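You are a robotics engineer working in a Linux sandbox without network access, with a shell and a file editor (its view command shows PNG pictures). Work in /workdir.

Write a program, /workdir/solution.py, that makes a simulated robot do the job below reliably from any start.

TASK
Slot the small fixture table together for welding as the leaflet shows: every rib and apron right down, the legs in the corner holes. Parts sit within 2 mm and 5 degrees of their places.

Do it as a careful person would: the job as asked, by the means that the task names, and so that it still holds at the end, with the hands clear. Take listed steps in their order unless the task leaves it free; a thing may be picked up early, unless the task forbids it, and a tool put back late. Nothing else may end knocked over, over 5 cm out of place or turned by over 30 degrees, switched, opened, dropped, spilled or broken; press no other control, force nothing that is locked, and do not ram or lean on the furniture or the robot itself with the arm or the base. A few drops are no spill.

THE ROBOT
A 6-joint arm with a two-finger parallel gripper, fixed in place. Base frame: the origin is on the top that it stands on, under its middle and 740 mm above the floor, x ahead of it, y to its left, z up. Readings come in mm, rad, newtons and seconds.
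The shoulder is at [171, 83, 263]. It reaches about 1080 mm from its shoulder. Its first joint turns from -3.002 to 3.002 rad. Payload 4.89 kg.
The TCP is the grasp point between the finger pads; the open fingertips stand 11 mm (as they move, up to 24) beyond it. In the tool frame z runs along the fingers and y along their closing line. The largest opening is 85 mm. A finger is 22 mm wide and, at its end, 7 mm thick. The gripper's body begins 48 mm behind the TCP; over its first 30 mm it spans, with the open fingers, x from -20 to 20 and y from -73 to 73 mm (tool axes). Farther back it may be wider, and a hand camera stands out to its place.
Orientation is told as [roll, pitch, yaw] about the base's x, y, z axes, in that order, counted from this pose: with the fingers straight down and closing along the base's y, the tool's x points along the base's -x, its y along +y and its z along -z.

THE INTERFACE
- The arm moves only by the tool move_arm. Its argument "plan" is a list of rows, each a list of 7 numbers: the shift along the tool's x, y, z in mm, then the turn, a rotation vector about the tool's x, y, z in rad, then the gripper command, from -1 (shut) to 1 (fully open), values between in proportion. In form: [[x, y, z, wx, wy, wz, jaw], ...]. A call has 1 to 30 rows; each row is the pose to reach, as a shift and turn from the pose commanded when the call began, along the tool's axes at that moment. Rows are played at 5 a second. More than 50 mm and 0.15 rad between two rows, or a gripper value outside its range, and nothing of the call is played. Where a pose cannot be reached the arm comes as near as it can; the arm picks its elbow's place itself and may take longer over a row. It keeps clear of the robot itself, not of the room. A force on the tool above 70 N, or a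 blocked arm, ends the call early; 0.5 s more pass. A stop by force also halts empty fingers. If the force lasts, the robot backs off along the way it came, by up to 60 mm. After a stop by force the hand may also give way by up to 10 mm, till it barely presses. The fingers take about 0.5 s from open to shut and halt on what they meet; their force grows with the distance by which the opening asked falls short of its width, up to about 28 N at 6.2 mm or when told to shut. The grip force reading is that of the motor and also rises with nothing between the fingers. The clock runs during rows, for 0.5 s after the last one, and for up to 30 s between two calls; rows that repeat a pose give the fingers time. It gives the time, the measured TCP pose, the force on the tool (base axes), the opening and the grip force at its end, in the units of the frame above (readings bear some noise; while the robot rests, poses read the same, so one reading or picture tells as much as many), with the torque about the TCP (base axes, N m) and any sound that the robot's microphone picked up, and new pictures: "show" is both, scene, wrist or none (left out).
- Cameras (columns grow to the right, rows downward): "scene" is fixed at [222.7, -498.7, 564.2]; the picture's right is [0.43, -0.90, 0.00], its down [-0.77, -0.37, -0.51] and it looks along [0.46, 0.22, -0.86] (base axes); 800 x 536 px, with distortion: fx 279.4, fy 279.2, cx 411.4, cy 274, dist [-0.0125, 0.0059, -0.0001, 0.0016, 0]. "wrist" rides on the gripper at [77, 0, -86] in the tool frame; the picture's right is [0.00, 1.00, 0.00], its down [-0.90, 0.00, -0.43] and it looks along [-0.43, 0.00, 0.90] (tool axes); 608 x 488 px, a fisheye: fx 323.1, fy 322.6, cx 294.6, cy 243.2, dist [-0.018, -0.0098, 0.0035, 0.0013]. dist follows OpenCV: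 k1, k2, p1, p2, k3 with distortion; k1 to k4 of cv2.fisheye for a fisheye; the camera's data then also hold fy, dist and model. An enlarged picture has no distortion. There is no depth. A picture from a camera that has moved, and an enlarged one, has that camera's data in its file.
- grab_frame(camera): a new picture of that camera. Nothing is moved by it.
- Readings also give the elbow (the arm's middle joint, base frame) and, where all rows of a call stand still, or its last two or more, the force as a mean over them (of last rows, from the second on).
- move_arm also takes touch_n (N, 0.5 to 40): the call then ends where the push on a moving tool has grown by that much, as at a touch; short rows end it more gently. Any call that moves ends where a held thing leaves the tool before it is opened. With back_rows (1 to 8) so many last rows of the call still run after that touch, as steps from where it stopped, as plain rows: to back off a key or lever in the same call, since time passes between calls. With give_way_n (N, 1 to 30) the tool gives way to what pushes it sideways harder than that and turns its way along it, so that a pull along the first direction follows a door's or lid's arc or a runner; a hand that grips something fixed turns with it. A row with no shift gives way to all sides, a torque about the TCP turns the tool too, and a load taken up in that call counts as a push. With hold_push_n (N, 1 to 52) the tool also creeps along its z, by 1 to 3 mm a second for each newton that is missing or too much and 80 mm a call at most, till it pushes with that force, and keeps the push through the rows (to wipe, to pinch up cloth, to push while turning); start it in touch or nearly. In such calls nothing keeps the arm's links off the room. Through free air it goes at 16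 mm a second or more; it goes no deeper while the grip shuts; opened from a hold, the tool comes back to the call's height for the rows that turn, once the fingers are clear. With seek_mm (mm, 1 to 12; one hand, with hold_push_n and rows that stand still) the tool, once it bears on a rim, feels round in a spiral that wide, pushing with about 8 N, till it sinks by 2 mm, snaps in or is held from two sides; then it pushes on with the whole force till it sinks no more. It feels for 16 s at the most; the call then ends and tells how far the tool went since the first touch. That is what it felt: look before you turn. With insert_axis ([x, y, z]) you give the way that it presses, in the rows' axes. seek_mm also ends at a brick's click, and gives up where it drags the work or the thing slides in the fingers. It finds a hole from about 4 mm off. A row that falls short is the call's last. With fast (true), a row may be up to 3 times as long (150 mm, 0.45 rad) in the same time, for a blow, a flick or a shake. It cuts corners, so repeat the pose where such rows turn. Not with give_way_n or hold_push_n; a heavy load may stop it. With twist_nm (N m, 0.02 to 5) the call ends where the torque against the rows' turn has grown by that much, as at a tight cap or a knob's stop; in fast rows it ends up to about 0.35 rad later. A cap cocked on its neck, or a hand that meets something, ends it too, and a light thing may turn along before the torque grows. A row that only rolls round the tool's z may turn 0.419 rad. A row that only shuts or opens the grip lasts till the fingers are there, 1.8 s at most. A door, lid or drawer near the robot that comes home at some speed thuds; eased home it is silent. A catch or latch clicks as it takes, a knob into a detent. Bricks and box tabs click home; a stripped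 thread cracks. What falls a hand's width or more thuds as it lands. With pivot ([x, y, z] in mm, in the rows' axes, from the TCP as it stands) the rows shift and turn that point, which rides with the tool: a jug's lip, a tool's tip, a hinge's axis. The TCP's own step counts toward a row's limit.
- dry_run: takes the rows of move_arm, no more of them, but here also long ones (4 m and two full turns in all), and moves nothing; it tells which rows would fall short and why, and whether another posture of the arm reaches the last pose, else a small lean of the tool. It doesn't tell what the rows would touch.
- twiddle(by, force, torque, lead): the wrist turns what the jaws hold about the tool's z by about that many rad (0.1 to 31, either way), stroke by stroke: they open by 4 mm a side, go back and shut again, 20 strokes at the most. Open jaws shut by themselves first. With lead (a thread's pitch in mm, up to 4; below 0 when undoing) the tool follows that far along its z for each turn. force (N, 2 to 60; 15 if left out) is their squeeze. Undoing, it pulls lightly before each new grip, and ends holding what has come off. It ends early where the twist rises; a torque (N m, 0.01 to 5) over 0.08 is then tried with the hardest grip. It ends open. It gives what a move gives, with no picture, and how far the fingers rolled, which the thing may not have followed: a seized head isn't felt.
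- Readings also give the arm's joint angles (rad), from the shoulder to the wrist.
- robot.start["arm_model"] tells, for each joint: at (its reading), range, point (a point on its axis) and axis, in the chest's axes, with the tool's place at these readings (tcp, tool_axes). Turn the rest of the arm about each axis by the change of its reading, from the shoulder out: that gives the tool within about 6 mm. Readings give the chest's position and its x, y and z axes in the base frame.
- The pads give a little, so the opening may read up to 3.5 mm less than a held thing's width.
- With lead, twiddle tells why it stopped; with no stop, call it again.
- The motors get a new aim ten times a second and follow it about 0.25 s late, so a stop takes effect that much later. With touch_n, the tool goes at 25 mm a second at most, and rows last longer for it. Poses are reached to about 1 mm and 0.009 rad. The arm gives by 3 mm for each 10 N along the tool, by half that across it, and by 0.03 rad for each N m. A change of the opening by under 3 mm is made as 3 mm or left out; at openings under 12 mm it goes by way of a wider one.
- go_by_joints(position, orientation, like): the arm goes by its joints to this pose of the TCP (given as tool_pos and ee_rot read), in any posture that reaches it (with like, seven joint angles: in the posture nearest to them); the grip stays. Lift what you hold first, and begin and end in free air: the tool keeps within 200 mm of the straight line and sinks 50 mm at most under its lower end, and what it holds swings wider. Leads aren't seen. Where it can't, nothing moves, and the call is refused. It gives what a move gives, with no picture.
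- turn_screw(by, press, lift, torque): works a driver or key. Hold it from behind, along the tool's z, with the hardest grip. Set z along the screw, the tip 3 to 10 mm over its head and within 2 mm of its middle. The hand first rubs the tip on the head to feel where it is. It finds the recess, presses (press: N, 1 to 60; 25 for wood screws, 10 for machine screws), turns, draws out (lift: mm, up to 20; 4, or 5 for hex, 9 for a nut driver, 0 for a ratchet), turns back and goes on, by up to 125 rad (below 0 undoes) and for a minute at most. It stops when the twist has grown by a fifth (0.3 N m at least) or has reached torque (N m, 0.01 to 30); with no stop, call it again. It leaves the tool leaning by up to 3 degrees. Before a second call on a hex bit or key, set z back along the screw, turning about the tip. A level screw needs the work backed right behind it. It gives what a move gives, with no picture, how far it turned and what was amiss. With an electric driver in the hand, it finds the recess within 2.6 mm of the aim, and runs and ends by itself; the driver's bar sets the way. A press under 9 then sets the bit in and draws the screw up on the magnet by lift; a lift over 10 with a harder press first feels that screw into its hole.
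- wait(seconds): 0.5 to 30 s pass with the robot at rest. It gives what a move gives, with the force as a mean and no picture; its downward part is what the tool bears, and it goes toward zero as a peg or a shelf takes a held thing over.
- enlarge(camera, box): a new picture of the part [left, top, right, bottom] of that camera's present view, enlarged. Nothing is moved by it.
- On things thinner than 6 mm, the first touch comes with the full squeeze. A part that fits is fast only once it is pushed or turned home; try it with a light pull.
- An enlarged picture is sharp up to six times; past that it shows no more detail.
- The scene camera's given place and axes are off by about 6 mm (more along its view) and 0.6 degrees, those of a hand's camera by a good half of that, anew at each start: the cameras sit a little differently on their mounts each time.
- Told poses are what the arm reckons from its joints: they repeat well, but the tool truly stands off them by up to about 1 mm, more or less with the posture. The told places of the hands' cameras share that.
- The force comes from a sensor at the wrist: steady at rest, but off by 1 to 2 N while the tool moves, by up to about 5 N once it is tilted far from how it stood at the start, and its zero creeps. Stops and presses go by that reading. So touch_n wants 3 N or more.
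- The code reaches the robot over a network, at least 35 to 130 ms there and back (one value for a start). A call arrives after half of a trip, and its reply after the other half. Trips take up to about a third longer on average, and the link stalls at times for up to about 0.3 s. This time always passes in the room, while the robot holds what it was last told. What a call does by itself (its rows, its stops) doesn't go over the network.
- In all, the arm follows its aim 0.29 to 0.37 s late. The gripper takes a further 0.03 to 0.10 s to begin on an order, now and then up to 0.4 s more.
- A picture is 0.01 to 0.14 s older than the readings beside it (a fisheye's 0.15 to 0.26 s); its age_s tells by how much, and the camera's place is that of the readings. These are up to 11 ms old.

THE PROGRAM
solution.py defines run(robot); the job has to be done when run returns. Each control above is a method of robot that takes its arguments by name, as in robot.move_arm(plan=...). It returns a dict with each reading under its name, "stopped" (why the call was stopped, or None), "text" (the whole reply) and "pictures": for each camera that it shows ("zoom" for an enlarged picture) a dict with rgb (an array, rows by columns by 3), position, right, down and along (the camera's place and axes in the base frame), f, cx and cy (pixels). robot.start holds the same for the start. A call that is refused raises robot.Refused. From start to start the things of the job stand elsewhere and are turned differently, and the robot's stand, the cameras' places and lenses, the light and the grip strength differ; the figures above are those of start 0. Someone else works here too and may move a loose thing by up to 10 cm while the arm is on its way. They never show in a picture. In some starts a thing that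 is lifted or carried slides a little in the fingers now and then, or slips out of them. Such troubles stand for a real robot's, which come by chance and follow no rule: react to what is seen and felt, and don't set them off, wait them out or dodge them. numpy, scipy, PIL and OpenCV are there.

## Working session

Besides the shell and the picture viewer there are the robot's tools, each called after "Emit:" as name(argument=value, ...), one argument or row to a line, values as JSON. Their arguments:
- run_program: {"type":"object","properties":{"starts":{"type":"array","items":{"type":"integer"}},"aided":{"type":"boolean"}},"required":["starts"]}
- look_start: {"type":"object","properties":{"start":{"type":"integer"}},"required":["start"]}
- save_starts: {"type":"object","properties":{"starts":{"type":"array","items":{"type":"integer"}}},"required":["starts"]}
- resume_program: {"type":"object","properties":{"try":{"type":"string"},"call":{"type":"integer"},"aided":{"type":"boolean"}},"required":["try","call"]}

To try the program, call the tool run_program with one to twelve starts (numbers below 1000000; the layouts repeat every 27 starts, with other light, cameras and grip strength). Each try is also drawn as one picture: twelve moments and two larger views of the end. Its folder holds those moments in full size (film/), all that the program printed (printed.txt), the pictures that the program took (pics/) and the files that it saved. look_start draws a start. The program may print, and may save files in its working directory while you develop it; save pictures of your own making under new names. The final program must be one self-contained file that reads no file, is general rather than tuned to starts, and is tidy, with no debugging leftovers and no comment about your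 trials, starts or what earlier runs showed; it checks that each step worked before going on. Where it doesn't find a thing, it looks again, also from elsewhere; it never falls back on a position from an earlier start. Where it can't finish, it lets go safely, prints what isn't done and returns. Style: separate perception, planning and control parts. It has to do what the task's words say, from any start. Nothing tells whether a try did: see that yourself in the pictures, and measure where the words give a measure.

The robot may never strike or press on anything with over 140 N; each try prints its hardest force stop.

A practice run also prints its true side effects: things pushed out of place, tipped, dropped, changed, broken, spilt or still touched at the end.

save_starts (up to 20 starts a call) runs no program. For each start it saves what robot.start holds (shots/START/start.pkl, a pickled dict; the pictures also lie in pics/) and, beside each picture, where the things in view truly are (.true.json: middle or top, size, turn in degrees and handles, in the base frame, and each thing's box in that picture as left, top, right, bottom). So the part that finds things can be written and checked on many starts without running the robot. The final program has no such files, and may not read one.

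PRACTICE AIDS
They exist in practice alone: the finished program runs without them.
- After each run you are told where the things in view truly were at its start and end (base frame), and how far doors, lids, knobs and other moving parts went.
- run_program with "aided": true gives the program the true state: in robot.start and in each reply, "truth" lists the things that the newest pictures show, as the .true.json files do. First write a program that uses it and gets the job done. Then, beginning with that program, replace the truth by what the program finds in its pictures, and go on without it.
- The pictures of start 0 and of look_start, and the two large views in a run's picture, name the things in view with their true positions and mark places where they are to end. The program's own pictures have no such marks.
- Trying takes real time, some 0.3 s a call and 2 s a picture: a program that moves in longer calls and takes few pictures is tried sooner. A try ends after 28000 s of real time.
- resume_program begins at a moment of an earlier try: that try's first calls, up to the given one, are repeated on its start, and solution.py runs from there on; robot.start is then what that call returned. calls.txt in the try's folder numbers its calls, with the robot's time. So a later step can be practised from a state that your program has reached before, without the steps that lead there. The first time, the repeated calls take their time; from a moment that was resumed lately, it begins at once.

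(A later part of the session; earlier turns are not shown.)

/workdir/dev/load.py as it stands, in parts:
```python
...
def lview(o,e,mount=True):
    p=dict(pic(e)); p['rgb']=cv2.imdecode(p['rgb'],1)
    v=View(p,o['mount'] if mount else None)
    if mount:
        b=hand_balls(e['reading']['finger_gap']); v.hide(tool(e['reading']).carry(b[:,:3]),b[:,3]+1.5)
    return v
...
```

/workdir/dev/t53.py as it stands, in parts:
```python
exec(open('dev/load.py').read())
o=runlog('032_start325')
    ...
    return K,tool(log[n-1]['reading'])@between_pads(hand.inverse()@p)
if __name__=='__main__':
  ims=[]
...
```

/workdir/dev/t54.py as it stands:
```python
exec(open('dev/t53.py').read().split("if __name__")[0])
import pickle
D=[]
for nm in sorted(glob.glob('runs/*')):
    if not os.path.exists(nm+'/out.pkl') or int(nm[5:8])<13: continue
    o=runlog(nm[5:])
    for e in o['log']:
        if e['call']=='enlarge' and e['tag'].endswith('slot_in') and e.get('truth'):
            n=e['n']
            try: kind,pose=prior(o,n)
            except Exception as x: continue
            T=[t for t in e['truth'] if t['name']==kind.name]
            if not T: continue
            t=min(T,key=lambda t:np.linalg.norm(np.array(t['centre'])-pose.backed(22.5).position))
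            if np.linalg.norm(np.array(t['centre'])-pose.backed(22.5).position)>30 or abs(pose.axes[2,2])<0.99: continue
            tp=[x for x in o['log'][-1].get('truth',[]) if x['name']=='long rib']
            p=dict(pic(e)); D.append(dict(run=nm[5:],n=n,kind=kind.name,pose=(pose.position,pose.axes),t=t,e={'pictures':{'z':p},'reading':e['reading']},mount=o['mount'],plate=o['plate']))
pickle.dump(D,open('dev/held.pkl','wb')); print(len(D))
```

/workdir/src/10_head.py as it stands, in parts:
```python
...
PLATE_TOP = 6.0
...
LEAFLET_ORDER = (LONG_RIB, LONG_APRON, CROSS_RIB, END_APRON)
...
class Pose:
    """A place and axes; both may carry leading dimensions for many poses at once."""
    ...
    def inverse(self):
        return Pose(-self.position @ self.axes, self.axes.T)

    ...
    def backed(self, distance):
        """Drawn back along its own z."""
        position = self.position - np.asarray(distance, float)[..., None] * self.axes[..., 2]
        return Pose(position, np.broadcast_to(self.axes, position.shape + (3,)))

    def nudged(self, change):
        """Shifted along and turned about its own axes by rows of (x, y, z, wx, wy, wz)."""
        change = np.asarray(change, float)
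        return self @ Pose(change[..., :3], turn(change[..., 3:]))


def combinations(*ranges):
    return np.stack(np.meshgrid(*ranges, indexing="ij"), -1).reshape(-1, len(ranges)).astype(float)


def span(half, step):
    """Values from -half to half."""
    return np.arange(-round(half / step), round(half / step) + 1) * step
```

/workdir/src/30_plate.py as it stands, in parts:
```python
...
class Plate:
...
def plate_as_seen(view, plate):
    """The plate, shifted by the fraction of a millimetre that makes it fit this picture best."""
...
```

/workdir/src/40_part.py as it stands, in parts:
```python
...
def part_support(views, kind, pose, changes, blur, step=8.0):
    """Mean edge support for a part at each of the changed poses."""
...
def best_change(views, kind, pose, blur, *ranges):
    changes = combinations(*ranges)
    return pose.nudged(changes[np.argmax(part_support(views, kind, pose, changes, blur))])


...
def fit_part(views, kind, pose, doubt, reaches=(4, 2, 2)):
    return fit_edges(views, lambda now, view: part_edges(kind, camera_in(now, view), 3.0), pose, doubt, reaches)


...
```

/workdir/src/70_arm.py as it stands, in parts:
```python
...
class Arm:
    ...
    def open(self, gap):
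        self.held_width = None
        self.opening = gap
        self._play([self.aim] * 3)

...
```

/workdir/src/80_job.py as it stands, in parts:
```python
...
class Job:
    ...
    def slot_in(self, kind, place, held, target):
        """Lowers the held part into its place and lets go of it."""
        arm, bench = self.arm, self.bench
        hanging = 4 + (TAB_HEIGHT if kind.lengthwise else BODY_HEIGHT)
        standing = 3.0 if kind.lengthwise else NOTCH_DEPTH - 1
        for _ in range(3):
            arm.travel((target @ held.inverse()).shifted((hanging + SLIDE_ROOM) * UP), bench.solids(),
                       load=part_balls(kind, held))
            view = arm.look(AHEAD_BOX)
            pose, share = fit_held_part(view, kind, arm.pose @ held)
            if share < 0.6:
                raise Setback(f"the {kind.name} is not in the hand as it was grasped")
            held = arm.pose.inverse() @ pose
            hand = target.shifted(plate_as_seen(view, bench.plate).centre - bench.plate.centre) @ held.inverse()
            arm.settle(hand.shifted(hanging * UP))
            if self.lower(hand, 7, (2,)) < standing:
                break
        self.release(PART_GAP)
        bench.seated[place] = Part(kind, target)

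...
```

```bash
cd /workdir; sed -i 's/    o=runlog(nm\[5:\])/    o=runlog(nm[5:])\n    if not isinstance(o,dict): continue/' dev/t54.py; time python dev/t54.py; cat src/30_plate.py
```

```text
511
# ======================================================================================
# Perception: the top plate, which also serves to calibrate the hand camera
# ======================================================================================

@dataclass
class Plate:
    centre: np.ndarray
    yaw: float

    def at(self, u, v, height=0.0):
        return self.centre + u * heading(self.yaw) + v * heading(self.yaw + np.pi / 2) + height * UP


def plate_outline():
    """Points on the plate's rim and slots, the ways off the steel, and which points are slots."""
    points, normals, is_slot = [], [], []
    for slots, (along, across) in ((SLOTS_ALONG, np.eye(3)[:2]), (SLOTS_ACROSS, np.eye(3)[1::-1])):
        for u, v in slots:
            for side in (-1, 1):
                for t in (-7, -2.5, 2.5, 7):
                    points.append([u, v, 0] + t * along + side * SLOT_SIZE[1] / 2 * across)
                    normals.append(-side * across)
                points.append([u, v, 0] + side * SLOT_SIZE[0] / 2 * along)
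                normals.append(-side * along)
    is_slot = [True] * len(points)
    for side in (-1, 1):
        for t in np.linspace(-110, 110, 12):
            points += [[t, side * PLATE_SIZE[1] / 2, 0]]
            normals += [[0, side, 0]]
        for t in (-78, -60, -42, -24, 24, 42, 60, 78):
            points += [[side * PLATE_SIZE[0] / 2, t, 0]]
            normals += [[side, 0, 0]]
    is_slot += [False] * (len(points) - len(is_slot))
    return np.array(points, float), np.array(normals, float), np.array(is_slot)


def match_plate(view, middle, radius, angles, scale=0.5):
    """The best match of the holed plate within `radius` of `middle`: its score and its place."""
    half = (PLATE_SIZE[0] / 2 + 10, PLATE_SIZE[1] / 2 + 10)
    u, v, _ = np.moveaxis(level_grid((0, 0), half, scale, 0), -1, 0)
    steel = (np.abs(u) < PLATE_SIZE[0] / 2) & (np.abs(v) < PLATE_SIZE[1] / 2)
    for hole in HOLES:
        steel &= np.hypot(u - hole[0], v - hole[1]) > HOLE_RADIUS
    pattern = cv2.GaussianBlur((~steel).astype(np.float32), (0, 0), 0.8)
    red = redness(view.rgb)
    best = (-1.0, None)
    for angle in angles:
        grid = level_grid(middle, (half[0] + radius, half[1] + radius), scale, PLATE_TOP, angle)
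        scores = cv2.matchTemplate(sample(red, view.project(grid)), pattern, cv2.TM_CCOEFF_NORMED)
        row, column = np.unravel_index(np.argmax(scores), scores.shape)
        if scores[row, column] > best[0]:
            centre = grid[row + pattern.shape[0] // 2, column + pattern.shape[1] // 2]
            best = (float(scores[row, column]), Plate(centre, angle))
    return best


def find_plate(view, middle, radius):
    """The plate within `radius` of `middle`, or None."""
    _, plate = match_plate(view, middle, radius, np.radians(np.arange(0, 180, 6)), 0.25)
    score, plate = match_plate(view, plate.centre, 16, plate.yaw + np.radians(np.arange(-6, 6.1, 1)))
    return plate if score > 0.6 else None


def plate_edges(view, centre, axes, reach):
    points, normals, _ = plate_outline()
    blue = np.ascontiguousarray(view.rgb[..., 2])
    pixels, across, height = find_edges(view, blue, centre + points @ axes.T, np.cross(UP, normals) @ axes.T, reach)
    return pixels, across, (height > 0.35 * np.percentile(height, 75)) * 1.0


def calibrate(views, plate):
    """Fits the camera's mount and the plate's place to several pictures of the plate.

    Returns the mount, the plate and the share of the plate's edges that fit within half a pixel.
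    """
    points = plate_outline()[0]
    edges = []
    for view in views:
        _, near = match_plate(view, plate.centre, 24, plate.yaw + np.radians(np.arange(-2, 2.1, 0.5)), 1.0)
        edges.append(plate_edges(view, near.centre, turn(UP * near.yaw), 6))

    def plate_pose(x):
        return np.array([x[6], x[7], PLATE_TOP]), turn([x[9], x[10], 0]) @ turn(UP * x[8])

    def misfit(x):
        centre, axes = plate_pose(x)
        for view in views:
            view.set_mount(x[:6])
        fits = [edge_misfit(view, centre + points @ axes.T, found) for view, found in zip(views, edges)]
        return np.concatenate(fits + [x[:3] / 20, x[3:6] / 0.04, x[9:] / 0.01])

    x = np.r_[np.zeros(6), plate.centre[:2], plate.yaw, 0, 0]
    for tolerance in (2.0, 0.5, 0.3):
        x = least_squares(misfit, x, loss="cauchy", f_scale=tolerance, x_scale="jac").x
        misfit(x)
        edges = [plate_edges(view, *plate_pose(x), 2.5) for view in views]
    found = np.concatenate([weight for _, _, weight in edges]) > 0
    share = np.mean(found & (np.abs(misfit(x)[:len(found)]) < 0.5))
    return x[:6], Plate(plate_pose(x)[0], x[8]), share


def plate_as_seen(view, plate):
    """The plate, shifted by the fraction of a millimetre that makes it fit this picture best."""
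    axes = turn(UP * plate.yaw)
    points = plate.centre + plate_outline()[0] @ axes.T
    edges = plate_edges(view, plate.centre, axes, 3.5)
    shift = least_squares(lambda x: np.r_[edge_misfit(view, points + [*x, 0], edges), x * 2], np.zeros(2),
                          loss="cauchy", f_scale=0.7).x
    return Plate(plate.centre + [*np.clip(shift, -0.6, 0.6), 0], plate.yaw)


real	0m37.526s
user	0m34.747s
sys	0m3.112s
```

```bash
cd /workdir; cat > dev/t55.py <<'EOF'
exec(open('dev/load.py').read())
K={k.name:k for k in LEAFLET_ORDER}
D=pickle.load(open('dev/held.pkl','rb'))
def new_fit(view, kind, pose):
    changes = combinations([0], span(2.4, 0.12), np.arange(-24, 12, 1.5), [0], [0], span(0.008, 0.002))
    found = pose.nudged(changes[np.argmax(part_support([view], kind, pose, changes, 1.0, STEP))])
    found = best_change([view], kind, found, 1.2, span(6, 0.3), [0], span(12 * kind.lengthwise, 0.5), [0], [0], [0])
    found, share = fit_part([view], kind, found, (2, 1, 2, 1e-4, 0.004, 0.005))
    risen = (pose.inverse() @ found).position[2]
    if risen > -2:
        found, _ = fit_part([view], kind, found.backed(risen), (2, 1, 0.05, 1e-4, 0.004, 0.005))
    return found, share
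def evaluate(fit,show=True):
    R=[]
    for d in D:
        v=lview(d,d['e']); pose=Pose(*d['pose']); kind=K[d['kind']]; pl=Plate(*d['plate'])
        f,sh=fit(v,kind,pose); off=plate_as_seen(v,pl).centre-np.r_[np.round(pl.centre[:2],-1),PLATE_TOP]
        tr=np.array(d['t']['centre'])+off; ax=pose.axes
        R.append([*((f.backed(22.7).position-tr)@ax),*((pose.backed(22.7).position-tr)@ax),sh,kind.lengthwise,d['t']['tilt']])
    R=np.array(R)
    for lw in (1,0):
        r=R[R[:,7]==lw]; print('lengthwise',lw,len(r),'fit med',np.median(r[:,:3],0).round(2),'p90',np.percentile(np.abs(r[:,:3]),90,0).round(2),'p98',np.percentile(np.abs(r[:,:3]),98,0).round(2),'prior p90',np.percentile(np.abs(r[:,3:6]),90,0).round(2))
    for d,r in zip(D,R):
        if show and (abs(r[2])>4 or r[6]<0.7 or abs(r[0])>2.2): print(d['run'],d['n'],d['kind'],r.round(1))
    return R
if __name__=='__main__':
    evaluate(fit_held_part); STEP=2.0; evaluate(new_fit)
EOF
time python dev/t55.py
```

```text
lengthwise 1 247 fit med [-0.01  0.25 -0.33] p90 [ 4.01  0.84 25.05] p98 [ 7.55  1.39 26.07] prior p90 [ 0.91  1.18 25.05]
lengthwise 0 264 fit med [-0.15 -0.04 -0.71] p90 [ 3.12  0.83 25.42] p98 [11.4   1.41 31.32] prior p90 [ 3.03  1.36 25.34]
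013_start28 81 long rib [ -0.8   1.5 -25.1   0.9  -0.4 -25.1   0.7   1.    0. ]
013_start28 102 long rib [ -0.7   1.8 -25.2  -0.5  -0.2 -25.3   0.7   1.    0. ]
013_start28 122 long apron [ -0.7   1.6 -24.8  -0.2  -0.4 -24.8   0.5   1.    0. ]
013_start28 142 long apron [ -1.    1.3 -25.2  -1.   -0.9 -25.2   0.6   1.    0. ]
013_start28 164 cross rib [  1.6  -2.4 -49.2   1.9   0.1 -25.2   0.6   0.    0. ]
013_start28 183 cross rib [  2.5   1.7 -30.9   2.6  -0.2 -25.5   0.5   0.    0. ]
013_start28 202 cross rib [  0.6  -0.3 -25.8  -0.4   0.3 -25.8   0.9   0.    0. ]
013_start28 219 end apron [  0.7   0.8 -25.7  -0.8  -0.8 -25.7   1.    0.    0. ]
013_start28 239 end apron [ -1.4  -0.2 -24.7   1.4   0.2 -24.7   0.9   0.    1. ]
013_start30 68 long rib [ -1.6   0.3 -24.4  -0.4  -1.  -24.4   0.5   1.    1. ]
013_start30 87 long rib [  3.5   0.3 -24.6   0.9  -0.8 -24.6   0.8   1.    0. ]
013_start30 109 long apron [  3.7   0.2 -24.6  -0.5  -1.1 -24.6   0.9   1.    0. ]
013_start30 128 long apron [  4.4   0.7 -24.6  -0.9  -0.8 -24.6   0.5   1.    0. ]
013_start30 151 cross rib [ -0.6   0.1 -24.7   2.5  -0.9 -24.7   0.7   0.    0. ]
013_start30 174 cross rib [ -0.8  -0.2 -25.   -0.5   0.5 -25.    0.7   0.    0. ]
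013_start30 197 cross rib [ -0.9   0.3 -25.5  -0.4   1.3 -25.5   0.9   0.    0. ]
013_start30 221 end apron [ -0.5   0.9 -24.7   2.7   0.1 -24.7   0.8   0.    1. ]
013_start30 243 end apron [ -1.2  -0.  -24.7  -0.7   0.6 -24.7   1.    0.    1. ]
013_start32 62 long rib [ 0.1  0.  -7.7 -0.1  0.8 -7.7  1.   1.   0. ]
013_start32 81 long rib [  1.9  -1.2 -24.4  -0.7   0.7 -24.4   0.7   1.    0. ]
013_start32 100 long apron [  0.8   0.8 -24.6  -0.1   0.9 -24.6   0.7   1.    0. ]
013_start32 149 long apron [ -0.2   1.  -25.2  -6.    1.4 -25.2   0.5   1.    0. ]
013_start32 168 cross rib [  0.7  -0.4 -20.1  -2.3   0.6 -20.1   0.9   0.    1. ]
013_start32 189 cross rib [  0.2  -0.8 -25.6  -0.9   1.1 -25.6   0.8   0.    0. ]
013_start32 207 cross rib [ -0.    0.8 -24.9  -0.1  -0.9 -24.9   0.9   0.    0. ]
013_start32 227 end apron [ -1.2   2.  -24.3  -1.    1.4 -24.3   0.7   0.    1. ]
013_start32 245 end apron [  0.5  -1.1 -25.5  -0.3  -0.6 -25.5   0.6   0.    0. ]
013_start33 56 long rib [  1.4   0.5 -24.8   0.1   0.6 -24.8   0.9   1.    0. ]
013_start33 75 long rib [  2.9   1.1 -24.9  -0.7   0.8 -24.9   0.8   1.    0. ]
013_start33 94 long apron [  1.2   0.9 -24.6  -0.    1.  -24.6   0.8   1.    1. ]
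013_start33 113 long apron [  3.5  -0.8 -25.   -0.    0.4 -25.    0.7   1.    0. ]
013_start33 132 cross rib [  1.   -1.2 -25.6  -1.1  -0.9 -25.6   0.9   0.    0. ]
013_start33 150 cross rib [ -1.    0.8 -25.   -0.    0.2 -25.    0.8   0.    0. ]
013_start33 169 cross rib [ -1.5   1.3 -26.   -0.9   1.  -26.    1.    0.    0. ]
013_start33 188 end apron [ -0.    1.7 -25.1  -1.    0.2 -25.1   0.6   0.    1. ]
013_start33 207 end apron [ -1.6  -1.  -24.9  -1.6   0.1 -24.9   0.5   0.    0. ]
013_start36 58 long rib [  2.6   0.4 -26.4   0.2   0.3 -26.4   0.9   1.    0. ]
013_start36 80 long rib [  3.7   0.4 -25.   -0.    0.  -25.    0.8   1.    0. ]
013_start36 102 long apron [ -1.8   0.5 -24.   -0.7   0.3 -24.    0.8   1.    0. ]
013_start36 125 long apron [  2.8   0.9 -25.    0.3   0.4 -25.    0.8   1.    0. ]
013_start36 148 cross rib [ -0.6  -0.6 -25.7  -0.2  -1.  -25.7   0.9   0.    0. ]
013_start36 170 cross rib [  0.3   0.9 -24.3  -0.4   1.  -24.3   0.8   0.    0. ]
013_start36 192 cross rib [  0.8   0.8 -24.7   0.1   1.6 -24.7   0.8   0.    0. ]
013_start36 215 end apron [ -0.6  -1.1 -25.4   0.2  -1.8 -25.4   0.9   0.    0. ]
013_start36 238 end apron [  0.4   0.6 -25.    0.3   1.2 -25.    1.    0.    0. ]
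013_start42 56 long rib [  4.5   0.6 -24.8  -0.2   0.3 -24.8   0.6   1.    1. ]
013_start42 75 long rib [ -5.6   0.8 -25.4   0.1   0.3 -25.4   0.5   1.    1. ]
013_start42 94 long apron [ -0.2   0.8 -33.4   0.5   0.2 -25.4   0.5   1.    1. ]
013_start42 112 long apron [ -4.6   0.5 -24.3   0.2  -0.2 -24.3   0.5   1.    0. ]
013_start42 132 cross rib [  0.2  -0.3 -25.2   0.9   0.5 -25.2   1.    0.    0. ]
013_start42 151 cross rib [ -0.9   0.2 -25.7  -0.6  -0.8 -25.7   0.8   0.    0. ]
013_start42 170 cross rib [ -0.4  -0.5 -24.2  -0.6  -1.4 -24.2   1.    0.    0. ]
013_start42 188 end apron [ -0.8  -0.2 -21.8   0.7   1.  -21.8   0.9   0.    2. ]
013_start42 207 end apron [  0.5   0.2 -25.3   0.1  -0.7 -25.3   1.    0.    1. ]
013_start43 58 long rib [ 0.4  0.3 -5.1 -0.2 -0.2 -5.1  1.   1.   1. ]
013_start43 77 long rib [  4.9   0.5 -24.7  -0.5   0.1 -24.7   0.6   1.    0. ]
013_start43 102 long apron [  2.5   0.  -21.5  -0.4  -0.  -21.5   0.9   1.    1. ]
013_start43 122 long apron [  5.1  -0.5 -24.9   0.1  -1.2 -24.9   0.6   1.    0. ]
013_start43 142 cross rib [  1.5   0.6 -25.1   1.    1.4 -25.1   0.7   0.    0. ]
013_start43 166 cross rib [ 0.5  0.  -5.5  2.6  0.6 -5.5  1.   0.   0. ]
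013_start43 188 cross rib [ -0.8  -0.7 -25.8   0.4  -1.7 -25.8   0.8   0.    0. ]
013_start43 208 end apron [  0.6  -0.3 -26.1  -1.2  -1.4 -26.1   0.8   0.    0. ]
013_start43 232 end apron [ -0.5   0.  -25.2   0.9   0.9 -25.2   1.    0.    1. ]
013_start45 78 long rib [ -0.4  -0.5 -25.    0.    0.1 -25.    0.8   1.    0. ]
013_start45 101 long rib [  2.5  -0.9 -26.    0.3  -0.1 -26.    0.7   1.    0. ]
013_start45 152 long apron [  4.8  -0.  -25.1   0.1   0.4 -25.1   0.6   1.    0. ]
013_start45 170 long apron [  4.5  -0.8 -24.3  -0.3  -0.1 -24.3   0.6   1.    0. ]
013_start45 259 cross rib [  0.5  -0.5 -24.5  -2.9  -0.7 -24.5   0.8   0.    0. ]
013_start45 280 cross rib [  0.2  -0.  -25.4  -0.2   0.2 -25.4   0.8   0.    0. ]
013_start45 298 cross rib [  0.3  -0.8 -24.7   0.   -1.  -24.7   0.7   0.    0. ]
013_start45 321 end apron [  0.2   0.4 -24.   -0.8   0.9 -24.    0.5   0.    1. ]
013_start45 340 end apron [ -0.    1.3 -25.3  -1.   -0.6 -25.3   0.9   0.    0. ]
014_start27 77 long rib [  2.4   1.  -25.4  -0.9  -0.2 -25.4   0.9   1.    0. ]
014_start27 97 long rib [  3.1   0.3 -25.1   0.4  -1.2 -25.1   0.8   1.    0. ]
014_start27 116 long apron [  2.2   0.9 -25.2  -0.8  -0.2 -25.2   0.8   1.    0. ]
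014_start27 135 long apron [  2.5   1.  -25.5  -1.   -0.1 -25.5   0.7   1.    0. ]
014_start27 155 cross rib [  0.8  -1.1 -24.9   0.7   0.6 -24.9   0.9   0.    0. ]
014_start27 175 cross rib [  0.6  -1.1 -26.4   0.6   0.4 -26.4   0.9   0.    0. ]
014_start27 232 cross rib [ -7.    0.4 -26.6 -13.6  -1.  -26.6   0.8   0.    0. ]
014_start27 252 end apron [  3.8  -0.7 -25.3   0.1  -0.8 -25.3   0.6   0.    0. ]
014_start27 276 end apron [  1.7   1.4 -34.2   1.7   0.9 -25.2   0.5   0.    0. ]
014_start34 56 long rib [  1.4   0.3 -25.    0.3   1.2 -25.    0.8   1.    0. ]
014_start34 79 long rib [  5.2   0.2 -24.9  -0.1   1.1 -24.9   0.7   1.    0. ]
014_start34 129 long apron [  1.3  -0.2 -25.7   4.2   0.7 -25.7   0.8   1.    0. ]
014_start37 90 long rib [ -1.3   0.4 -24.5   1.1   0.4 -24.5   0.5   1.    0. ]
014_start37 109 long rib [ -1.6   0.4 -25.3  -0.7   0.4 -25.3   0.5   1.    0. ]
014_start37 127 long apron [ -1.4   1.  -24.1  -0.1   1.  -24.1   0.5   1.    0. ]
014_start37 149 long apron [ -1.1   0.8 -25.    0.2   0.9 -25.    0.5   1.    0. ]
014_start37 167 cross rib [ -0.4  -0.3 -24.9  -1.1  -0.9 -24.9   0.8   0.    0. ]
014_start37 185 cross rib [  0.    0.4 -24.6  -0.3   1.2 -24.6   0.9   0.    0. ]
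014_start37 204 cross rib [  0.6   0.3 -24.6  -0.2   1.1 -24.6   0.9   0.    0. ]
014_start37 259 end apron [ -9.4  -0.3 -25.7 -10.8   1.3 -25.7   0.8   0.    0. ]
014_start37 279 end apron [ -0.1  -0.1 -24.8  -0.9   1.6 -24.8   0.9   0.    1. ]
014_start38 54 long rib [  5.5  -0.4 -25.5   1.2  -0.9 -25.5   0.7   1.    0. ]
014_start38 98 long rib [  8.8   0.2 -14.7  15.3  -0.9  -2.5   0.6   1.    1. ]
014_start38 144 long rib [  3.2  -0.2 -25.8  -0.8  -0.2 -25.8   0.9   1.    2. ]
014_start38 165 long rib [  1.6  -0.2 -25.4   0.7  -0.9 -25.4   0.9   1.    1. ]
014_start38 182 long apron [  5.1  -0.1 -24.2   0.9  -0.7 -24.2   0.5   1.    0. ]
014_start38 229 long apron [ -6.8  -0.3 -25.4 -11.2  -0.8 -25.4   0.8   1.    1. ]
014_start38 235 long apron [ -7.5   0.2   2.5 -11.7  -0.5   2.5   0.8   1.    0. ]
014_start44 55 long rib [  4.7   0.3 -25.5   0.3  -1.  -25.4   0.5   1.    0. ]
014_start44 74 long rib [  5.1   0.1 -25.    0.5  -1.1 -25.    0.5   1.    0. ]
016_start34 56 long rib [  1.8   0.5 -24.8  -0.7   1.5 -24.8   0.8   1.    0. ]
016_start34 78 long rib [  4.6   0.5 -25.    0.7   1.2 -25.    0.6   1.    1. ]
016_start35 56 long rib [  1.    0.  -24.8   0.5   0.  -24.8   0.9   1.    0. ]
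016_start35 78 long rib [  3.4  -0.2 -25.7   0.4  -0.4 -25.7   0.7   1.    1. ]
016_start35 98 long apron [  5.8  -0.3 -24.2  -0.7  -0.1 -24.2   0.6   1.    0. ]
016_start35 118 long apron [ -1.5   0.5 -24.7  -0.4   0.4 -24.7   0.7   1.    0. ]
016_start35 137 cross rib [ -0.2  -0.2 -24.7   0.7   0.2 -24.7   0.9   0.    0. ]
016_start35 158 cross rib [ -0.2  -0.6 -25.7   0.3  -1.  -25.7   0.9   0.    0. ]
016_start35 180 cross rib [ -0.1  -0.4 -24.8  -0.1  -1.  -24.8   0.8   0.    0. ]
016_start35 203 end apron [  0.1   0.3 -42.2   0.4   0.6 -25.7   0.5   0.    0. ]
016_start35 263 end apron [-14.1  -0.3 -25.4 -12.6  -0.8 -25.4   0.8   0.    2. ]
016_start37 61 long rib [ -2.    1.4 -25.8  -0.5   0.9 -25.8   0.7   1.    0. ]
016_start38 56 long rib [ -0.6  -0.6 -23.8  -0.4  -0.8 -23.8   0.9   1.    0. ]
016_start38 98 long rib [  8.2   0.4 -11.8  11.7  -0.5  -1.5   0.7   1.    0. ]
016_start41 228 long rib [  2.3   0.2 -24.4  -0.9  -1.4 -24.4   0.9   1.    0. ]
016_start44 62 long rib [  4.9  -0.  -23.8   0.6  -1.  -23.8   0.6   1.    0. ]
016_start44 81 long rib [  3.2   0.1 -24.2   0.1  -1.1 -24.2   0.8   1.    0. ]
016_start46 60 long rib [ -2.3   0.2 -24.6  -0.4   0.6 -24.6   0.6   1.    0. ]
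016_start46 78 long rib [ -2.7  -1.8 -23.5  -0.5   0.5 -23.5   0.6   1.    0. ]
016_start46 97 long apron [ -2.7   0.4 -25.   -0.9   1.  -25.    0.5   1.    0. ]
016_start46 114 long apron [ -1.7  -1.7 -24.3   0.9   0.7 -24.3   0.5   1.    0. ]
016_start46 133 cross rib [ -1.7   2.1 -34.8  -2.    0.1 -25.8   0.5   0.    0. ]
016_start46 154 cross rib [  0.1  -0.2 -25.7  -0.6  -0.2 -25.7   0.9   0.    0. ]
017_start31 320 end apron [ 3.3  0.4 -0.4 -0.2  1.6 -0.4  1.   0.   1. ]
017_start37 242 cross rib [ -5.9  -0.3  -0.8 -10.7   0.8  -0.8   0.8   0.    0. ]
017_start37 298 cross rib [ -6.5   0.5  -0.1 -12.4   1.8  -0.1   0.8   0.    0. ]
017_start38 117 long apron [ 1.6  0.2 -7.4  1.9 -0.4 19.6  0.9  1.   1. ]
017_start40 329 cross rib [-3.5  0.   0.3 -8.3 -0.8  9.3  0.9  0.   0. ]
017_start40 383 cross rib [  0.8  -0.7 -44.   -0.1   0.1 -25.6   0.6   0.    0. ]
017_start41 160 long rib [ -9.8   0.3 -22.  -17.6  -0.9 -22.    0.7   1.    3. ]
017_start41 261 long apron [-10.7   0.1 -28.7  -9.6   1.5 -28.7   0.9   1.    1. ]
017_start41 436 long apron [-0.8 -0.5  0.5 -0.7 -1.6 19.8  0.6  1.   0. ]
017_start41 477 cross rib [ -0.2   0.6 -25.8  -0.6   1.1 -25.8   0.9   0.    0. ]
017_start44 171 long rib [ 1.5  0.6 -8.6  4.9 -0.8 -0.5  0.8  1.   0. ]
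017_start46 125 long rib [  1.5   0.3 -29.5   0.8   0.8 -29.5   0.9   1.    1. ]
017_start46 344 cross rib [ -2.9  -0.  -28.   -3.5   0.1 -28.    0.9   0.    0. ]
018_start102 282 end apron [ 14.6  -0.6 -24.3  13.1   1.1 -24.3   0.9   0.    0. ]
018_start103 166 long rib [  6.3   0.7 -28.7   2.3   0.4 -28.7   0.7   1.    0. ]
018_start106 147 long apron [ 8.4  0.4 -0.8 12.2  1.4 -0.8  0.9  1.   0. ]
019_start100 128 cross rib [-2.3  0.1  4.4 -2.5  0.6  4.4  0.9  0.   1. ]
019_start100 205 cross rib [ -5.9  -0.2  -0.4 -11.   -0.3  -0.4   0.8   0.    0. ]
019_start100 256 end apron [-13.4  -0.7   2.9 -13.3  -0.4   2.9   0.7   0.    1. ]
019_start107 126 long apron [-0.1  0.7  0.3 -0.1  0.   0.3  0.7  1.   0. ]
019_start107 149 cross rib [ 1.  -0.3 -9.1  1.6 -1.  -1.   0.9  0.   0. ]
019_start107 219 end apron [-3.2 -0.2 -0.6  1.6 -1.4 -0.6  0.9  0.   1. ]
019_start108 226 cross rib [ 0.  -0.4 -4.6 -0.9 -0.4 -0.9  0.8  0.   0. ]
019_start108 281 cross rib [  4.2  -0.7 -25.5   5.9   0.4 -25.5   0.7   0.    0. ]
019_start108 344 cross rib [ -5.7   0.2  -2.8 -11.7   0.7  -2.8   0.8   0.    1. ]
019_start110 144 cross rib [ 0.6  0.1 -8.   1.4  0.9 -0.1  0.8  0.   0. ]
019_start110 260 end apron [ -6.7   0.4  -0.1 -12.8  -0.3  -0.1   0.8   0.    0. ]
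020_start115 229 end apron [-10.9   0.3  -1.  -11.2   0.1  -1.    0.7   0.    0. ]
020_start117 281 cross rib [ 3.2 -0.4  0.2  8.9 -0.9  0.2  0.7  0.   0. ]
020_start118 255 cross rib [ -7.2   0.4 -19.7  -1.    0.9 -19.7   0.7   0.    1. ]
020_start118 530 end apron [ -9.3  -0.2 -23.5  -0.3   1.2 -23.5   0.5   0.    0. ]
020_start118 575 end apron [ -0.4  -1.  -19.5  -1.   -0.7 -19.5   0.9   0.    0. ]
020_start119 132 cross rib [  1.4   0.2 -10.    2.3  -0.   -0.3   0.9   0.    1. ]
020_start119 152 cross rib [ 0.2 -1.  -6.1  0.9 -0.5 -1.1  0.7  0.   1. ]
021_start113 223 cross rib [11.6  0.3 -0.2 12.2 -0.2 -0.2  0.7  0.   0. ]
021_start119 203 cross rib [-10.8  -0.   -0.9 -10.2  -0.3  -0.9   0.6   0.    0. ]
021_start121 290 cross rib [-11.6  -0.1  -0.8 -11.6   1.7  -0.8   0.7   0.    1. ]
021_start121 390 cross rib [ -9.6   0.6 -17.5   1.   -1.1 -17.5   0.9   0.    1. ]
021_start121 511 end apron [ -4.5   0.1 -31.5   1.2  -1.1 -17.4   0.9   0.    0. ]
021_start123 312 cross rib [ -6.6   0.4 -22.1 -13.8  -0.5 -22.1   0.7   0.    1. ]
021_start124 234 end apron [-0.  -0.5  4.5 -1.2 -2.1  4.5  1.   0.   1. ]
021_start125 186 long apron [ -7.3  -0.4   0.1 -12.   -0.1   0.1   0.8   1.    0. ]
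024_start231 211 cross rib [-12.3  -0.2  -0.2 -12.3   0.7  -0.2   0.7   0.    0. ]
032_start325 217 cross rib [  1.4   0.5 -21.5   1.4   0.   -1.1   0.6   0.    0. ]
032_start325 376 cross rib [ -4.    0.6 -16.2  -2.    0.2 -16.2   1.    0.    0. ]
032_start325 423 end apron [ 0.5 -0.   5.4  1.5 -0.6  7.5  1.   0.   0. ]
lengthwise 1 247 fit med [ 0.01  0.24 -0.33] p90 [ 3.22  0.82 25.05] p98 [ 8.25  1.32 25.81] prior p90 [ 0.91  1.18 25.05]
lengthwise 0 264 fit med [-0.1  -0.03 -0.7 ] p90 [ 2.33  0.79 25.36] p98 [ 9.96  1.13 26.33] prior p90 [ 3.03  1.36 25.34]
013_start28 81 long rib [ -0.8   1.5 -25.1   0.9  -0.4 -25.1   0.7   1.    0. ]
013_start28 102 long rib [ -0.7   1.8 -25.2  -0.5  -0.2 -25.3   0.6   1.    0. ]
013_start28 122 long apron [ -0.7   1.6 -24.8  -0.2  -0.4 -24.8   0.5   1.    0. ]
013_start28 142 long apron [ -1.    1.3 -25.2  -1.   -0.9 -25.2   0.6   1.    0. ]
013_start28 164 cross rib [  0.1   0.  -25.2   1.9   0.1 -25.2   0.7   0.    0. ]
013_start28 183 cross rib [  0.1   0.3 -25.5   2.6  -0.2 -25.5   0.9   0.    0. ]
013_start28 202 cross rib [  0.6  -0.3 -25.8  -0.4   0.3 -25.8   0.9   0.    0. ]
013_start28 219 end apron [  0.7   0.8 -25.7  -0.8  -0.8 -25.7   1.    0.    0. ]
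013_start28 239 end apron [ -1.4  -0.  -24.7   1.4   0.2 -24.7   0.9   0.    1. ]
013_start30 68 long rib [  3.2   0.3 -24.4  -0.4  -1.  -24.4   0.8   1.    1. ]
013_start30 87 long rib [  3.5   0.3 -24.6   0.9  -0.8 -24.6   0.8   1.    0. ]
013_start30 109 long apron [  3.7   0.2 -24.6  -0.5  -1.1 -24.6   0.9   1.    0. ]
013_start30 128 long apron [  4.4   0.7 -24.6  -0.9  -0.8 -24.6   0.5   1.    0. ]
013_start30 151 cross rib [ -0.6   0.1 -24.7   2.5  -0.9 -24.7   0.7   0.    0. ]
013_start30 174 cross rib [ -0.8  -0.2 -25.   -0.5   0.5 -25.    0.7   0.    0. ]
013_start30 197 cross rib [ -0.9   0.3 -25.5  -0.4   1.3 -25.5   0.9   0.    0. ]
013_start30 221 end apron [ -0.5   0.9 -24.7   2.7   0.1 -24.7   0.8   0.    1. ]
013_start30 243 end apron [ -1.2  -0.  -24.7  -0.7   0.6 -24.7   1.    0.    1. ]
013_start32 62 long rib [ 0.1  0.  -7.7 -0.1  0.8 -7.7  1.   1.   0. ]
013_start32 81 long rib [  1.9  -1.2 -24.4  -0.7   0.7 -24.4   0.7   1.    0. ]
013_start32 100 long apron [ -0.6   0.8 -24.6  -0.1   0.9 -24.6   0.7   1.    0. ]
013_start32 149 long apron [ -0.2   1.  -25.2  -6.    1.4 -25.2   0.5   1.    0. ]
013_start32 168 cross rib [  0.7  -0.4 -20.1  -2.3   0.6 -20.1   0.9   0.    1. ]
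013_start32 189 cross rib [  0.2  -0.8 -25.6  -0.9   1.1 -25.6   0.8   0.    0. ]
013_start32 207 cross rib [ -0.    0.8 -24.9  -0.1  -0.9 -24.9   0.9   0.    0. ]
013_start32 227 end apron [ -1.2   2.  -24.3  -1.    1.4 -24.3   0.7   0.    1. ]
013_start32 245 end apron [  0.5  -1.1 -25.5  -0.3  -0.6 -25.5   0.6   0.    0. ]
013_start33 56 long rib [  1.4   0.5 -24.8   0.1   0.6 -24.8   0.9   1.    0. ]
013_start33 75 long rib [  0.7   1.1 -24.9  -0.7   0.8 -24.9   0.9   1.    0. ]
013_start33 94 long apron [  1.2   0.9 -24.6  -0.    1.  -24.6   0.8   1.    1. ]
013_start33 113 long apron [  3.6  -0.8 -25.   -0.    0.4 -25.    0.7   1.    0. ]
013_start33 132 cross rib [  1.   -1.2 -25.6  -1.1  -0.9 -25.6   1.    0.    0. ]
013_start33 150 cross rib [ -0.9   0.8 -25.   -0.    0.2 -25.    1.    0.    0. ]
013_start33 169 cross rib [ -1.5   1.3 -26.   -0.9   1.  -26.    0.9   0.    0. ]
013_start33 188 end apron [ -0.    1.7 -25.1  -1.    0.2 -25.1   0.5   0.    1. ]
013_start33 207 end apron [  0.1  -0.9 -24.9  -1.6   0.1 -24.9   0.7   0.    0. ]
013_start36 58 long rib [  2.6   0.4 -26.4   0.2   0.3 -26.4   0.9   1.    0. ]
013_start36 80 long rib [  3.7   0.4 -25.   -0.    0.  -25.    0.8   1.    0. ]
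013_start36 102 long apron [ -1.8   0.5 -24.   -0.7   0.3 -24.    0.8   1.    0. ]
013_start36 125 long apron [  2.8   0.8 -25.    0.3   0.4 -25.    0.8   1.    0. ]
013_start36 148 cross rib [ -0.6  -0.6 -25.7  -0.2  -1.  -25.7   0.9   0.    0. ]
013_start36 170 cross rib [  0.3  -1.1 -24.3  -0.4   1.  -24.3   0.9   0.    0. ]
013_start36 192 cross rib [  0.8   0.8 -24.7   0.1   1.6 -24.7   0.9   0.    0. ]
013_start36 215 end apron [ -0.6  -1.1 -25.4   0.2  -1.8 -25.4   0.9   0.    0. ]
013_start36 238 end apron [  0.4   0.6 -25.    0.3   1.2 -25.    1.    0.    0. ]
013_start42 56 long rib [  4.5   0.6 -24.8  -0.2   0.3 -24.8   0.6   1.    1. ]
013_start42 75 long rib [  0.7   0.8 -25.4   0.1   0.3 -25.4   0.8   1.    1. ]
013_start42 94 long apron [  4.7   0.8 -25.4   0.5   0.2 -25.4   0.5   1.    1. ]
013_start42 112 long apron [ -4.6   0.5 -24.3   0.2  -0.2 -24.3   0.5   1.    0. ]
013_start42 132 cross rib [  0.2  -0.3 -25.2   0.9   0.5 -25.2   1.    0.    0. ]
013_start42 151 cross rib [ -0.9   0.2 -25.7  -0.6  -0.8 -25.7   0.8   0.    0. ]
013_start42 170 cross rib [ -0.4  -0.5 -24.2  -0.6  -1.4 -24.2   1.    0.    0. ]
013_start42 188 end apron [ -0.8  -0.2 -21.8   0.7   1.  -21.8   0.9   0.    2. ]
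013_start42 207 end apron [  0.5   0.2 -25.3   0.1  -0.7 -25.3   1.    0.    1. ]
013_start43 58 long rib [ 0.4  0.3 -5.1 -0.2 -0.2 -5.1  1.   1.   1. ]
013_start43 77 long rib [  1.1   0.5 -24.7  -0.5   0.1 -24.7   0.9   1.    0. ]
013_start43 102 long apron [  2.5   0.  -21.5  -0.4  -0.  -21.5   0.9   1.    1. ]
013_start43 122 long apron [  5.1  -0.5 -24.9   0.1  -1.2 -24.9   0.6   1.    0. ]
013_start43 142 cross rib [  0.5   0.6 -25.1   1.    1.4 -25.1   0.9   0.    0. ]
013_start43 166 cross rib [ 0.5  0.  -5.5  2.6  0.6 -5.5  1.   0.   0. ]
013_start43 188 cross rib [ -0.8  -0.7 -25.8   0.4  -1.7 -25.8   0.9   0.    0. ]
013_start43 208 end apron [  0.6  -0.3 -26.1  -1.2  -1.4 -26.1   0.8   0.    0. ]
013_start43 232 end apron [ -0.5   0.  -25.2   0.9   0.9 -25.2   1.    0.    1. ]
013_start45 78 long rib [ -0.4  -0.5 -25.    0.    0.1 -25.    0.8   1.    0. ]
013_start45 101 long rib [  2.5  -0.9 -26.    0.3  -0.1 -26.    0.8   1.    0. ]
013_start45 152 long apron [  4.8  -0.  -25.1   0.1   0.4 -25.1   0.6   1.    0. ]
013_start45 170 long apron [  2.   -0.8 -24.3  -0.3  -0.1 -24.3   0.7   1.    0. ]
013_start45 259 cross rib [  0.5  -0.5 -24.5  -2.9  -0.7 -24.5   0.8   0.    0. ]
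013_start45 280 cross rib [  0.2  -0.  -25.4  -0.2   0.2 -25.4   0.7   0.    0. ]
013_start45 298 cross rib [  0.3  -0.8 -24.7   0.   -1.  -24.7   0.7   0.    0. ]
013_start45 321 end apron [  0.2   0.4 -24.   -0.8   0.9 -24.    0.5   0.    1. ]
013_start45 340 end apron [ -0.    1.3 -25.3  -1.   -0.6 -25.3   0.9   0.    0. ]
014_start27 77 long rib [  2.4   1.  -25.4  -0.9  -0.2 -25.4   0.9   1.    0. ]
014_start27 97 long rib [  3.1   0.3 -25.1   0.4  -1.2 -25.1   0.8   1.    0. ]
014_start27 116 long apron [  2.2   0.9 -25.2  -0.8  -0.2 -25.2   0.8   1.    0. ]
014_start27 135 long apron [  2.5   1.  -25.5  -1.   -0.1 -25.5   0.7   1.    0. ]
014_start27 155 cross rib [  0.8  -1.1 -24.9   0.7   0.6 -24.9   0.9   0.    0. ]
014_start27 175 cross rib [  0.6  -1.1 -26.4   0.6   0.4 -26.4   0.9   0.    0. ]
014_start27 232 cross rib [ -7.    0.4 -26.6 -13.6  -1.  -26.6   0.8   0.    0. ]
014_start27 252 end apron [  3.8  -0.7 -25.3   0.1  -0.8 -25.3   0.6   0.    0. ]
014_start27 276 end apron [  1.4  -0.3 -25.2   1.7   0.9 -25.2   1.    0.    0. ]
014_start34 56 long rib [  1.4   0.3 -25.    0.3   1.2 -25.    1.    1.    0. ]
014_start34 79 long rib [  5.2   0.2 -24.9  -0.1   1.1 -24.9   0.7   1.    0. ]
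014_start34 129 long apron [  1.3  -0.2 -25.7   4.2   0.7 -25.7   0.8   1.    0. ]
014_start37 90 long rib [ -1.3   0.4 -24.5   1.1   0.4 -24.5   0.5   1.    0. ]
014_start37 109 long rib [ -1.6   0.4 -25.3  -0.7   0.4 -25.3   0.6   1.    0. ]
014_start37 127 long apron [ -1.4   1.  -24.1  -0.1   1.  -24.1   0.5   1.    0. ]
014_start37 149 long apron [ -1.1   0.8 -25.    0.2   0.9 -25.    0.6   1.    0. ]
014_start37 167 cross rib [ -0.4  -0.3 -24.9  -1.1  -0.9 -24.9   0.8   0.    0. ]
014_start37 185 cross rib [  0.    0.4 -24.6  -0.3   1.2 -24.6   0.9   0.    0. ]
014_start37 204 cross rib [  0.6   0.3 -24.6  -0.2   1.1 -24.6   0.9   0.    0. ]
014_start37 259 end apron [ -5.   -0.3 -25.7 -10.8   1.3 -25.7   0.8   0.    0. ]
014_start37 279 end apron [ -0.1  -0.1 -24.8  -0.9   1.6 -24.8   0.9   0.    1. ]
014_start38 54 long rib [  2.5  -0.4 -25.5   1.2  -0.9 -25.5   0.9   1.    0. ]
014_start38 98 long rib [ 9.1 -0.1 -2.5 15.3 -0.9 -2.5  0.7  1.   1. ]
014_start38 144 long rib [  3.2  -0.2 -25.8  -0.8  -0.2 -25.8   0.9   1.    2. ]
014_start38 165 long rib [  1.6  -0.2 -25.4   0.7  -0.9 -25.4   0.9   1.    1. ]
014_start38 182 long apron [ -0.3  -0.1 -24.2   0.9  -0.7 -24.2   0.9   1.    0. ]
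014_start38 229 long apron [ -6.8  -0.3 -25.4 -11.2  -0.8 -25.4   0.8   1.    1. ]
014_start38 235 long apron [ -7.4   0.2   2.5 -11.7  -0.5   2.5   0.8   1.    0. ]
014_start44 55 long rib [  4.7   0.3 -25.5   0.3  -1.  -25.4   0.5   1.    0. ]
014_start44 74 long rib [  1.6   0.  -25.    0.5  -1.1 -25.    0.9   1.    0. ]
016_start34 56 long rib [  3.3   0.5 -24.8  -0.7   1.5 -24.8   0.8   1.    0. ]
016_start34 78 long rib [  1.2   0.5 -25.    0.7   1.2 -25.    0.9   1.    1. ]
016_start35 56 long rib [  1.    0.  -24.8   0.5   0.  -24.8   0.9   1.    0. ]
016_start35 78 long rib [  3.4  -0.2 -25.7   0.4  -0.4 -25.7   0.7   1.    1. ]
016_start35 98 long apron [  0.7  -0.3 -24.2  -0.7  -0.1 -24.2   0.8   1.    0. ]
016_start35 118 long apron [  0.7   0.5 -24.7  -0.4   0.4 -24.7   0.7   1.    0. ]
016_start35 137 cross rib [ -0.2  -0.2 -24.7   0.7   0.2 -24.7   0.9   0.    0. ]
016_start35 158 cross rib [ -0.2  -0.6 -25.7   0.3  -1.  -25.7   0.9   0.    0. ]
016_start35 180 cross rib [ -0.1  -0.4 -24.8  -0.1  -1.  -24.8   0.8   0.    0. ]
016_start35 203 end apron [ -0.    0.2 -25.7   0.4   0.6 -25.7   0.9   0.    0. ]
016_start35 263 end apron [-13.8  -0.3 -25.4 -12.6  -0.8 -25.4   0.7   0.    2. ]
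016_start37 61 long rib [ -2.    1.3 -25.8  -0.5   0.9 -25.8   0.7   1.    0. ]
016_start38 56 long rib [ -0.6  -0.6 -23.8  -0.4  -0.8 -23.8   0.9   1.    0. ]
016_start38 98 long rib [  8.2   0.4 -11.8  11.7  -0.5  -1.5   0.7   1.    0. ]
016_start41 228 long rib [  2.3   0.2 -24.4  -0.9  -1.4 -24.4   0.9   1.    0. ]
016_start44 62 long rib [  1.5   0.  -23.8   0.6  -1.  -23.8   0.9   1.    0. ]
016_start44 81 long rib [  3.2   0.1 -24.2   0.1  -1.1 -24.2   0.8   1.    0. ]
016_start46 60 long rib [  2.7   0.2 -24.6  -0.4   0.6 -24.6   0.5   1.    0. ]
016_start46 78 long rib [  4.8  -1.6 -23.5  -0.5   0.5 -23.5   0.5   1.    0. ]
016_start46 97 long apron [ -2.7   0.4 -25.   -0.9   1.  -25.    0.5   1.    0. ]
016_start46 114 long apron [ -3.3   0.2 -24.3   0.9   0.7 -24.3   0.5   1.    0. ]
016_start46 133 cross rib [ -0.5  -0.1 -25.8  -2.    0.1 -25.8   0.9   0.    0. ]
016_start46 154 cross rib [  0.1  -0.2 -25.7  -0.6  -0.2 -25.7   0.9   0.    0. ]
017_start31 320 end apron [ 3.3  0.4 -0.4 -0.2  1.6 -0.4  1.   0.   1. ]
017_start37 242 cross rib [ -6.5  -0.2  -0.8 -10.7   0.8  -0.8   0.9   0.    0. ]
017_start37 298 cross rib [ -6.4   0.5  -0.1 -12.4   1.8  -0.1   0.8   0.    0. ]
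017_start38 117 long apron [ 1.6  0.2 -7.4  1.9 -0.4 19.6  0.9  1.   1. ]
017_start40 329 cross rib [-2.7  0.   0.8 -8.3 -0.8  9.3  0.9  0.   0. ]
017_start40 383 cross rib [  0.7  -0.7 -44.   -0.1   0.1 -25.6   0.6   0.    0. ]
017_start41 160 long rib [ -9.8   0.3 -22.  -17.6  -0.9 -22.    0.7   1.    3. ]
017_start41 261 long apron [-10.7   0.1 -28.7  -9.6   1.5 -28.7   0.9   1.    1. ]
017_start41 436 long apron [-0.8 -0.5  0.5 -0.7 -1.6 19.8  0.6  1.   0. ]
017_start41 477 cross rib [ -0.9   0.5 -48.2  -0.6   1.1 -25.8   0.7   0.    0. ]
017_start44 171 long rib [ 1.5  0.5 -8.6  4.9 -0.8 -0.5  0.8  1.   0. ]
017_start46 125 long rib [  1.5   0.3 -29.5   0.8   0.8 -29.5   0.8   1.    1. ]
017_start46 344 cross rib [ -2.5  -0.1 -28.   -3.5   0.1 -28.    0.9   0.    0. ]
018_start100 146 cross rib [ 2.4 -0.3 -1.  -0.2 -0.  -1.   0.8  0.   0. ]
018_start102 282 end apron [ 15.7  -0.6 -24.3  13.1   1.1 -24.3   0.9   0.    0. ]
018_start103 166 long rib [ 11.7  -0.3 -28.7   2.3   0.4 -28.7   0.7   1.    0. ]
018_start106 147 long apron [ 8.4  0.4 -0.8 12.2  1.4 -0.8  0.9  1.   0. ]
019_start100 128 cross rib [ 0.1  0.1  4.4 -2.5  0.6  4.4  0.9  0.   1. ]
019_start100 149 cross rib [ 2.1  0.7  4.4 -0.5  0.7 13.1  0.8  0.   0. ]
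019_start100 205 cross rib [ -6.2  -0.2  -0.4 -11.   -0.3  -0.4   0.7   0.    0. ]
019_start100 256 end apron [-12.4  -0.8   2.9 -13.3  -0.4   2.9   0.7   0.    1. ]
019_start108 281 cross rib [  4.2  -0.7 -25.5   5.9   0.4 -25.5   0.7   0.    0. ]
019_start108 344 cross rib [ -6.3   0.1  -2.8 -11.7   0.7  -2.8   0.8   0.    1. ]
019_start110 260 end apron [ -7.    0.4  -0.1 -12.8  -0.3  -0.1   0.9   0.    0. ]
020_start115 229 end apron [-10.9   0.3  -1.  -11.2   0.1  -1.    0.7   0.    0. ]
020_start117 281 cross rib [ 3.2 -0.4  0.2  8.9 -0.9  0.2  0.7  0.   0. ]
020_start118 255 cross rib [ -2.    0.  -19.7  -1.    0.9 -19.7   0.6   0.    1. ]
020_start118 530 end apron [ -9.3  -0.2 -23.5  -0.3   1.2 -23.5   0.5   0.    0. ]
020_start118 575 end apron [ -0.1   0.3 -19.5  -1.   -0.7 -19.5   0.9   0.    0. ]
021_start113 223 cross rib [ 8.2  0.3 -0.2 12.2 -0.2 -0.2  0.7  0.   0. ]
021_start119 203 cross rib [ -4.2  -0.   -0.9 -10.2  -0.3  -0.9   0.8   0.    0. ]
021_start121 290 cross rib [-11.6  -0.1  -0.8 -11.6   1.7  -0.8   0.7   0.    1. ]
021_start121 390 cross rib [  2.9   0.4 -17.5   1.   -1.1 -17.5   0.9   0.    1. ]
021_start121 511 end apron [ -3.3   0.  -36.    1.2  -1.1 -17.4   0.9   0.    0. ]
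021_start123 312 cross rib [ -5.    0.4 -22.1 -13.8  -0.5 -22.1   0.7   0.    1. ]
021_start124 234 end apron [-0.  -0.5  4.5 -1.2 -2.1  4.5  1.   0.   1. ]
021_start125 186 long apron [ -7.3  -0.4   0.1 -12.   -0.1   0.1   0.8   1.    0. ]
024_start231 211 cross rib [-10.2  -0.2  -0.2 -12.3   0.7  -0.2   0.7   0.    0. ]
032_start325 376 cross rib [ -4.    0.6 -16.2  -2.    0.2 -16.2   1.    0.    0. ]
032_start325 423 end apron [ 0.6  0.   7.5  1.5 -0.6  7.5  1.   0.   0. ]
real	4m7.263s
user	4m6.750s
sys	0m5.770s
```

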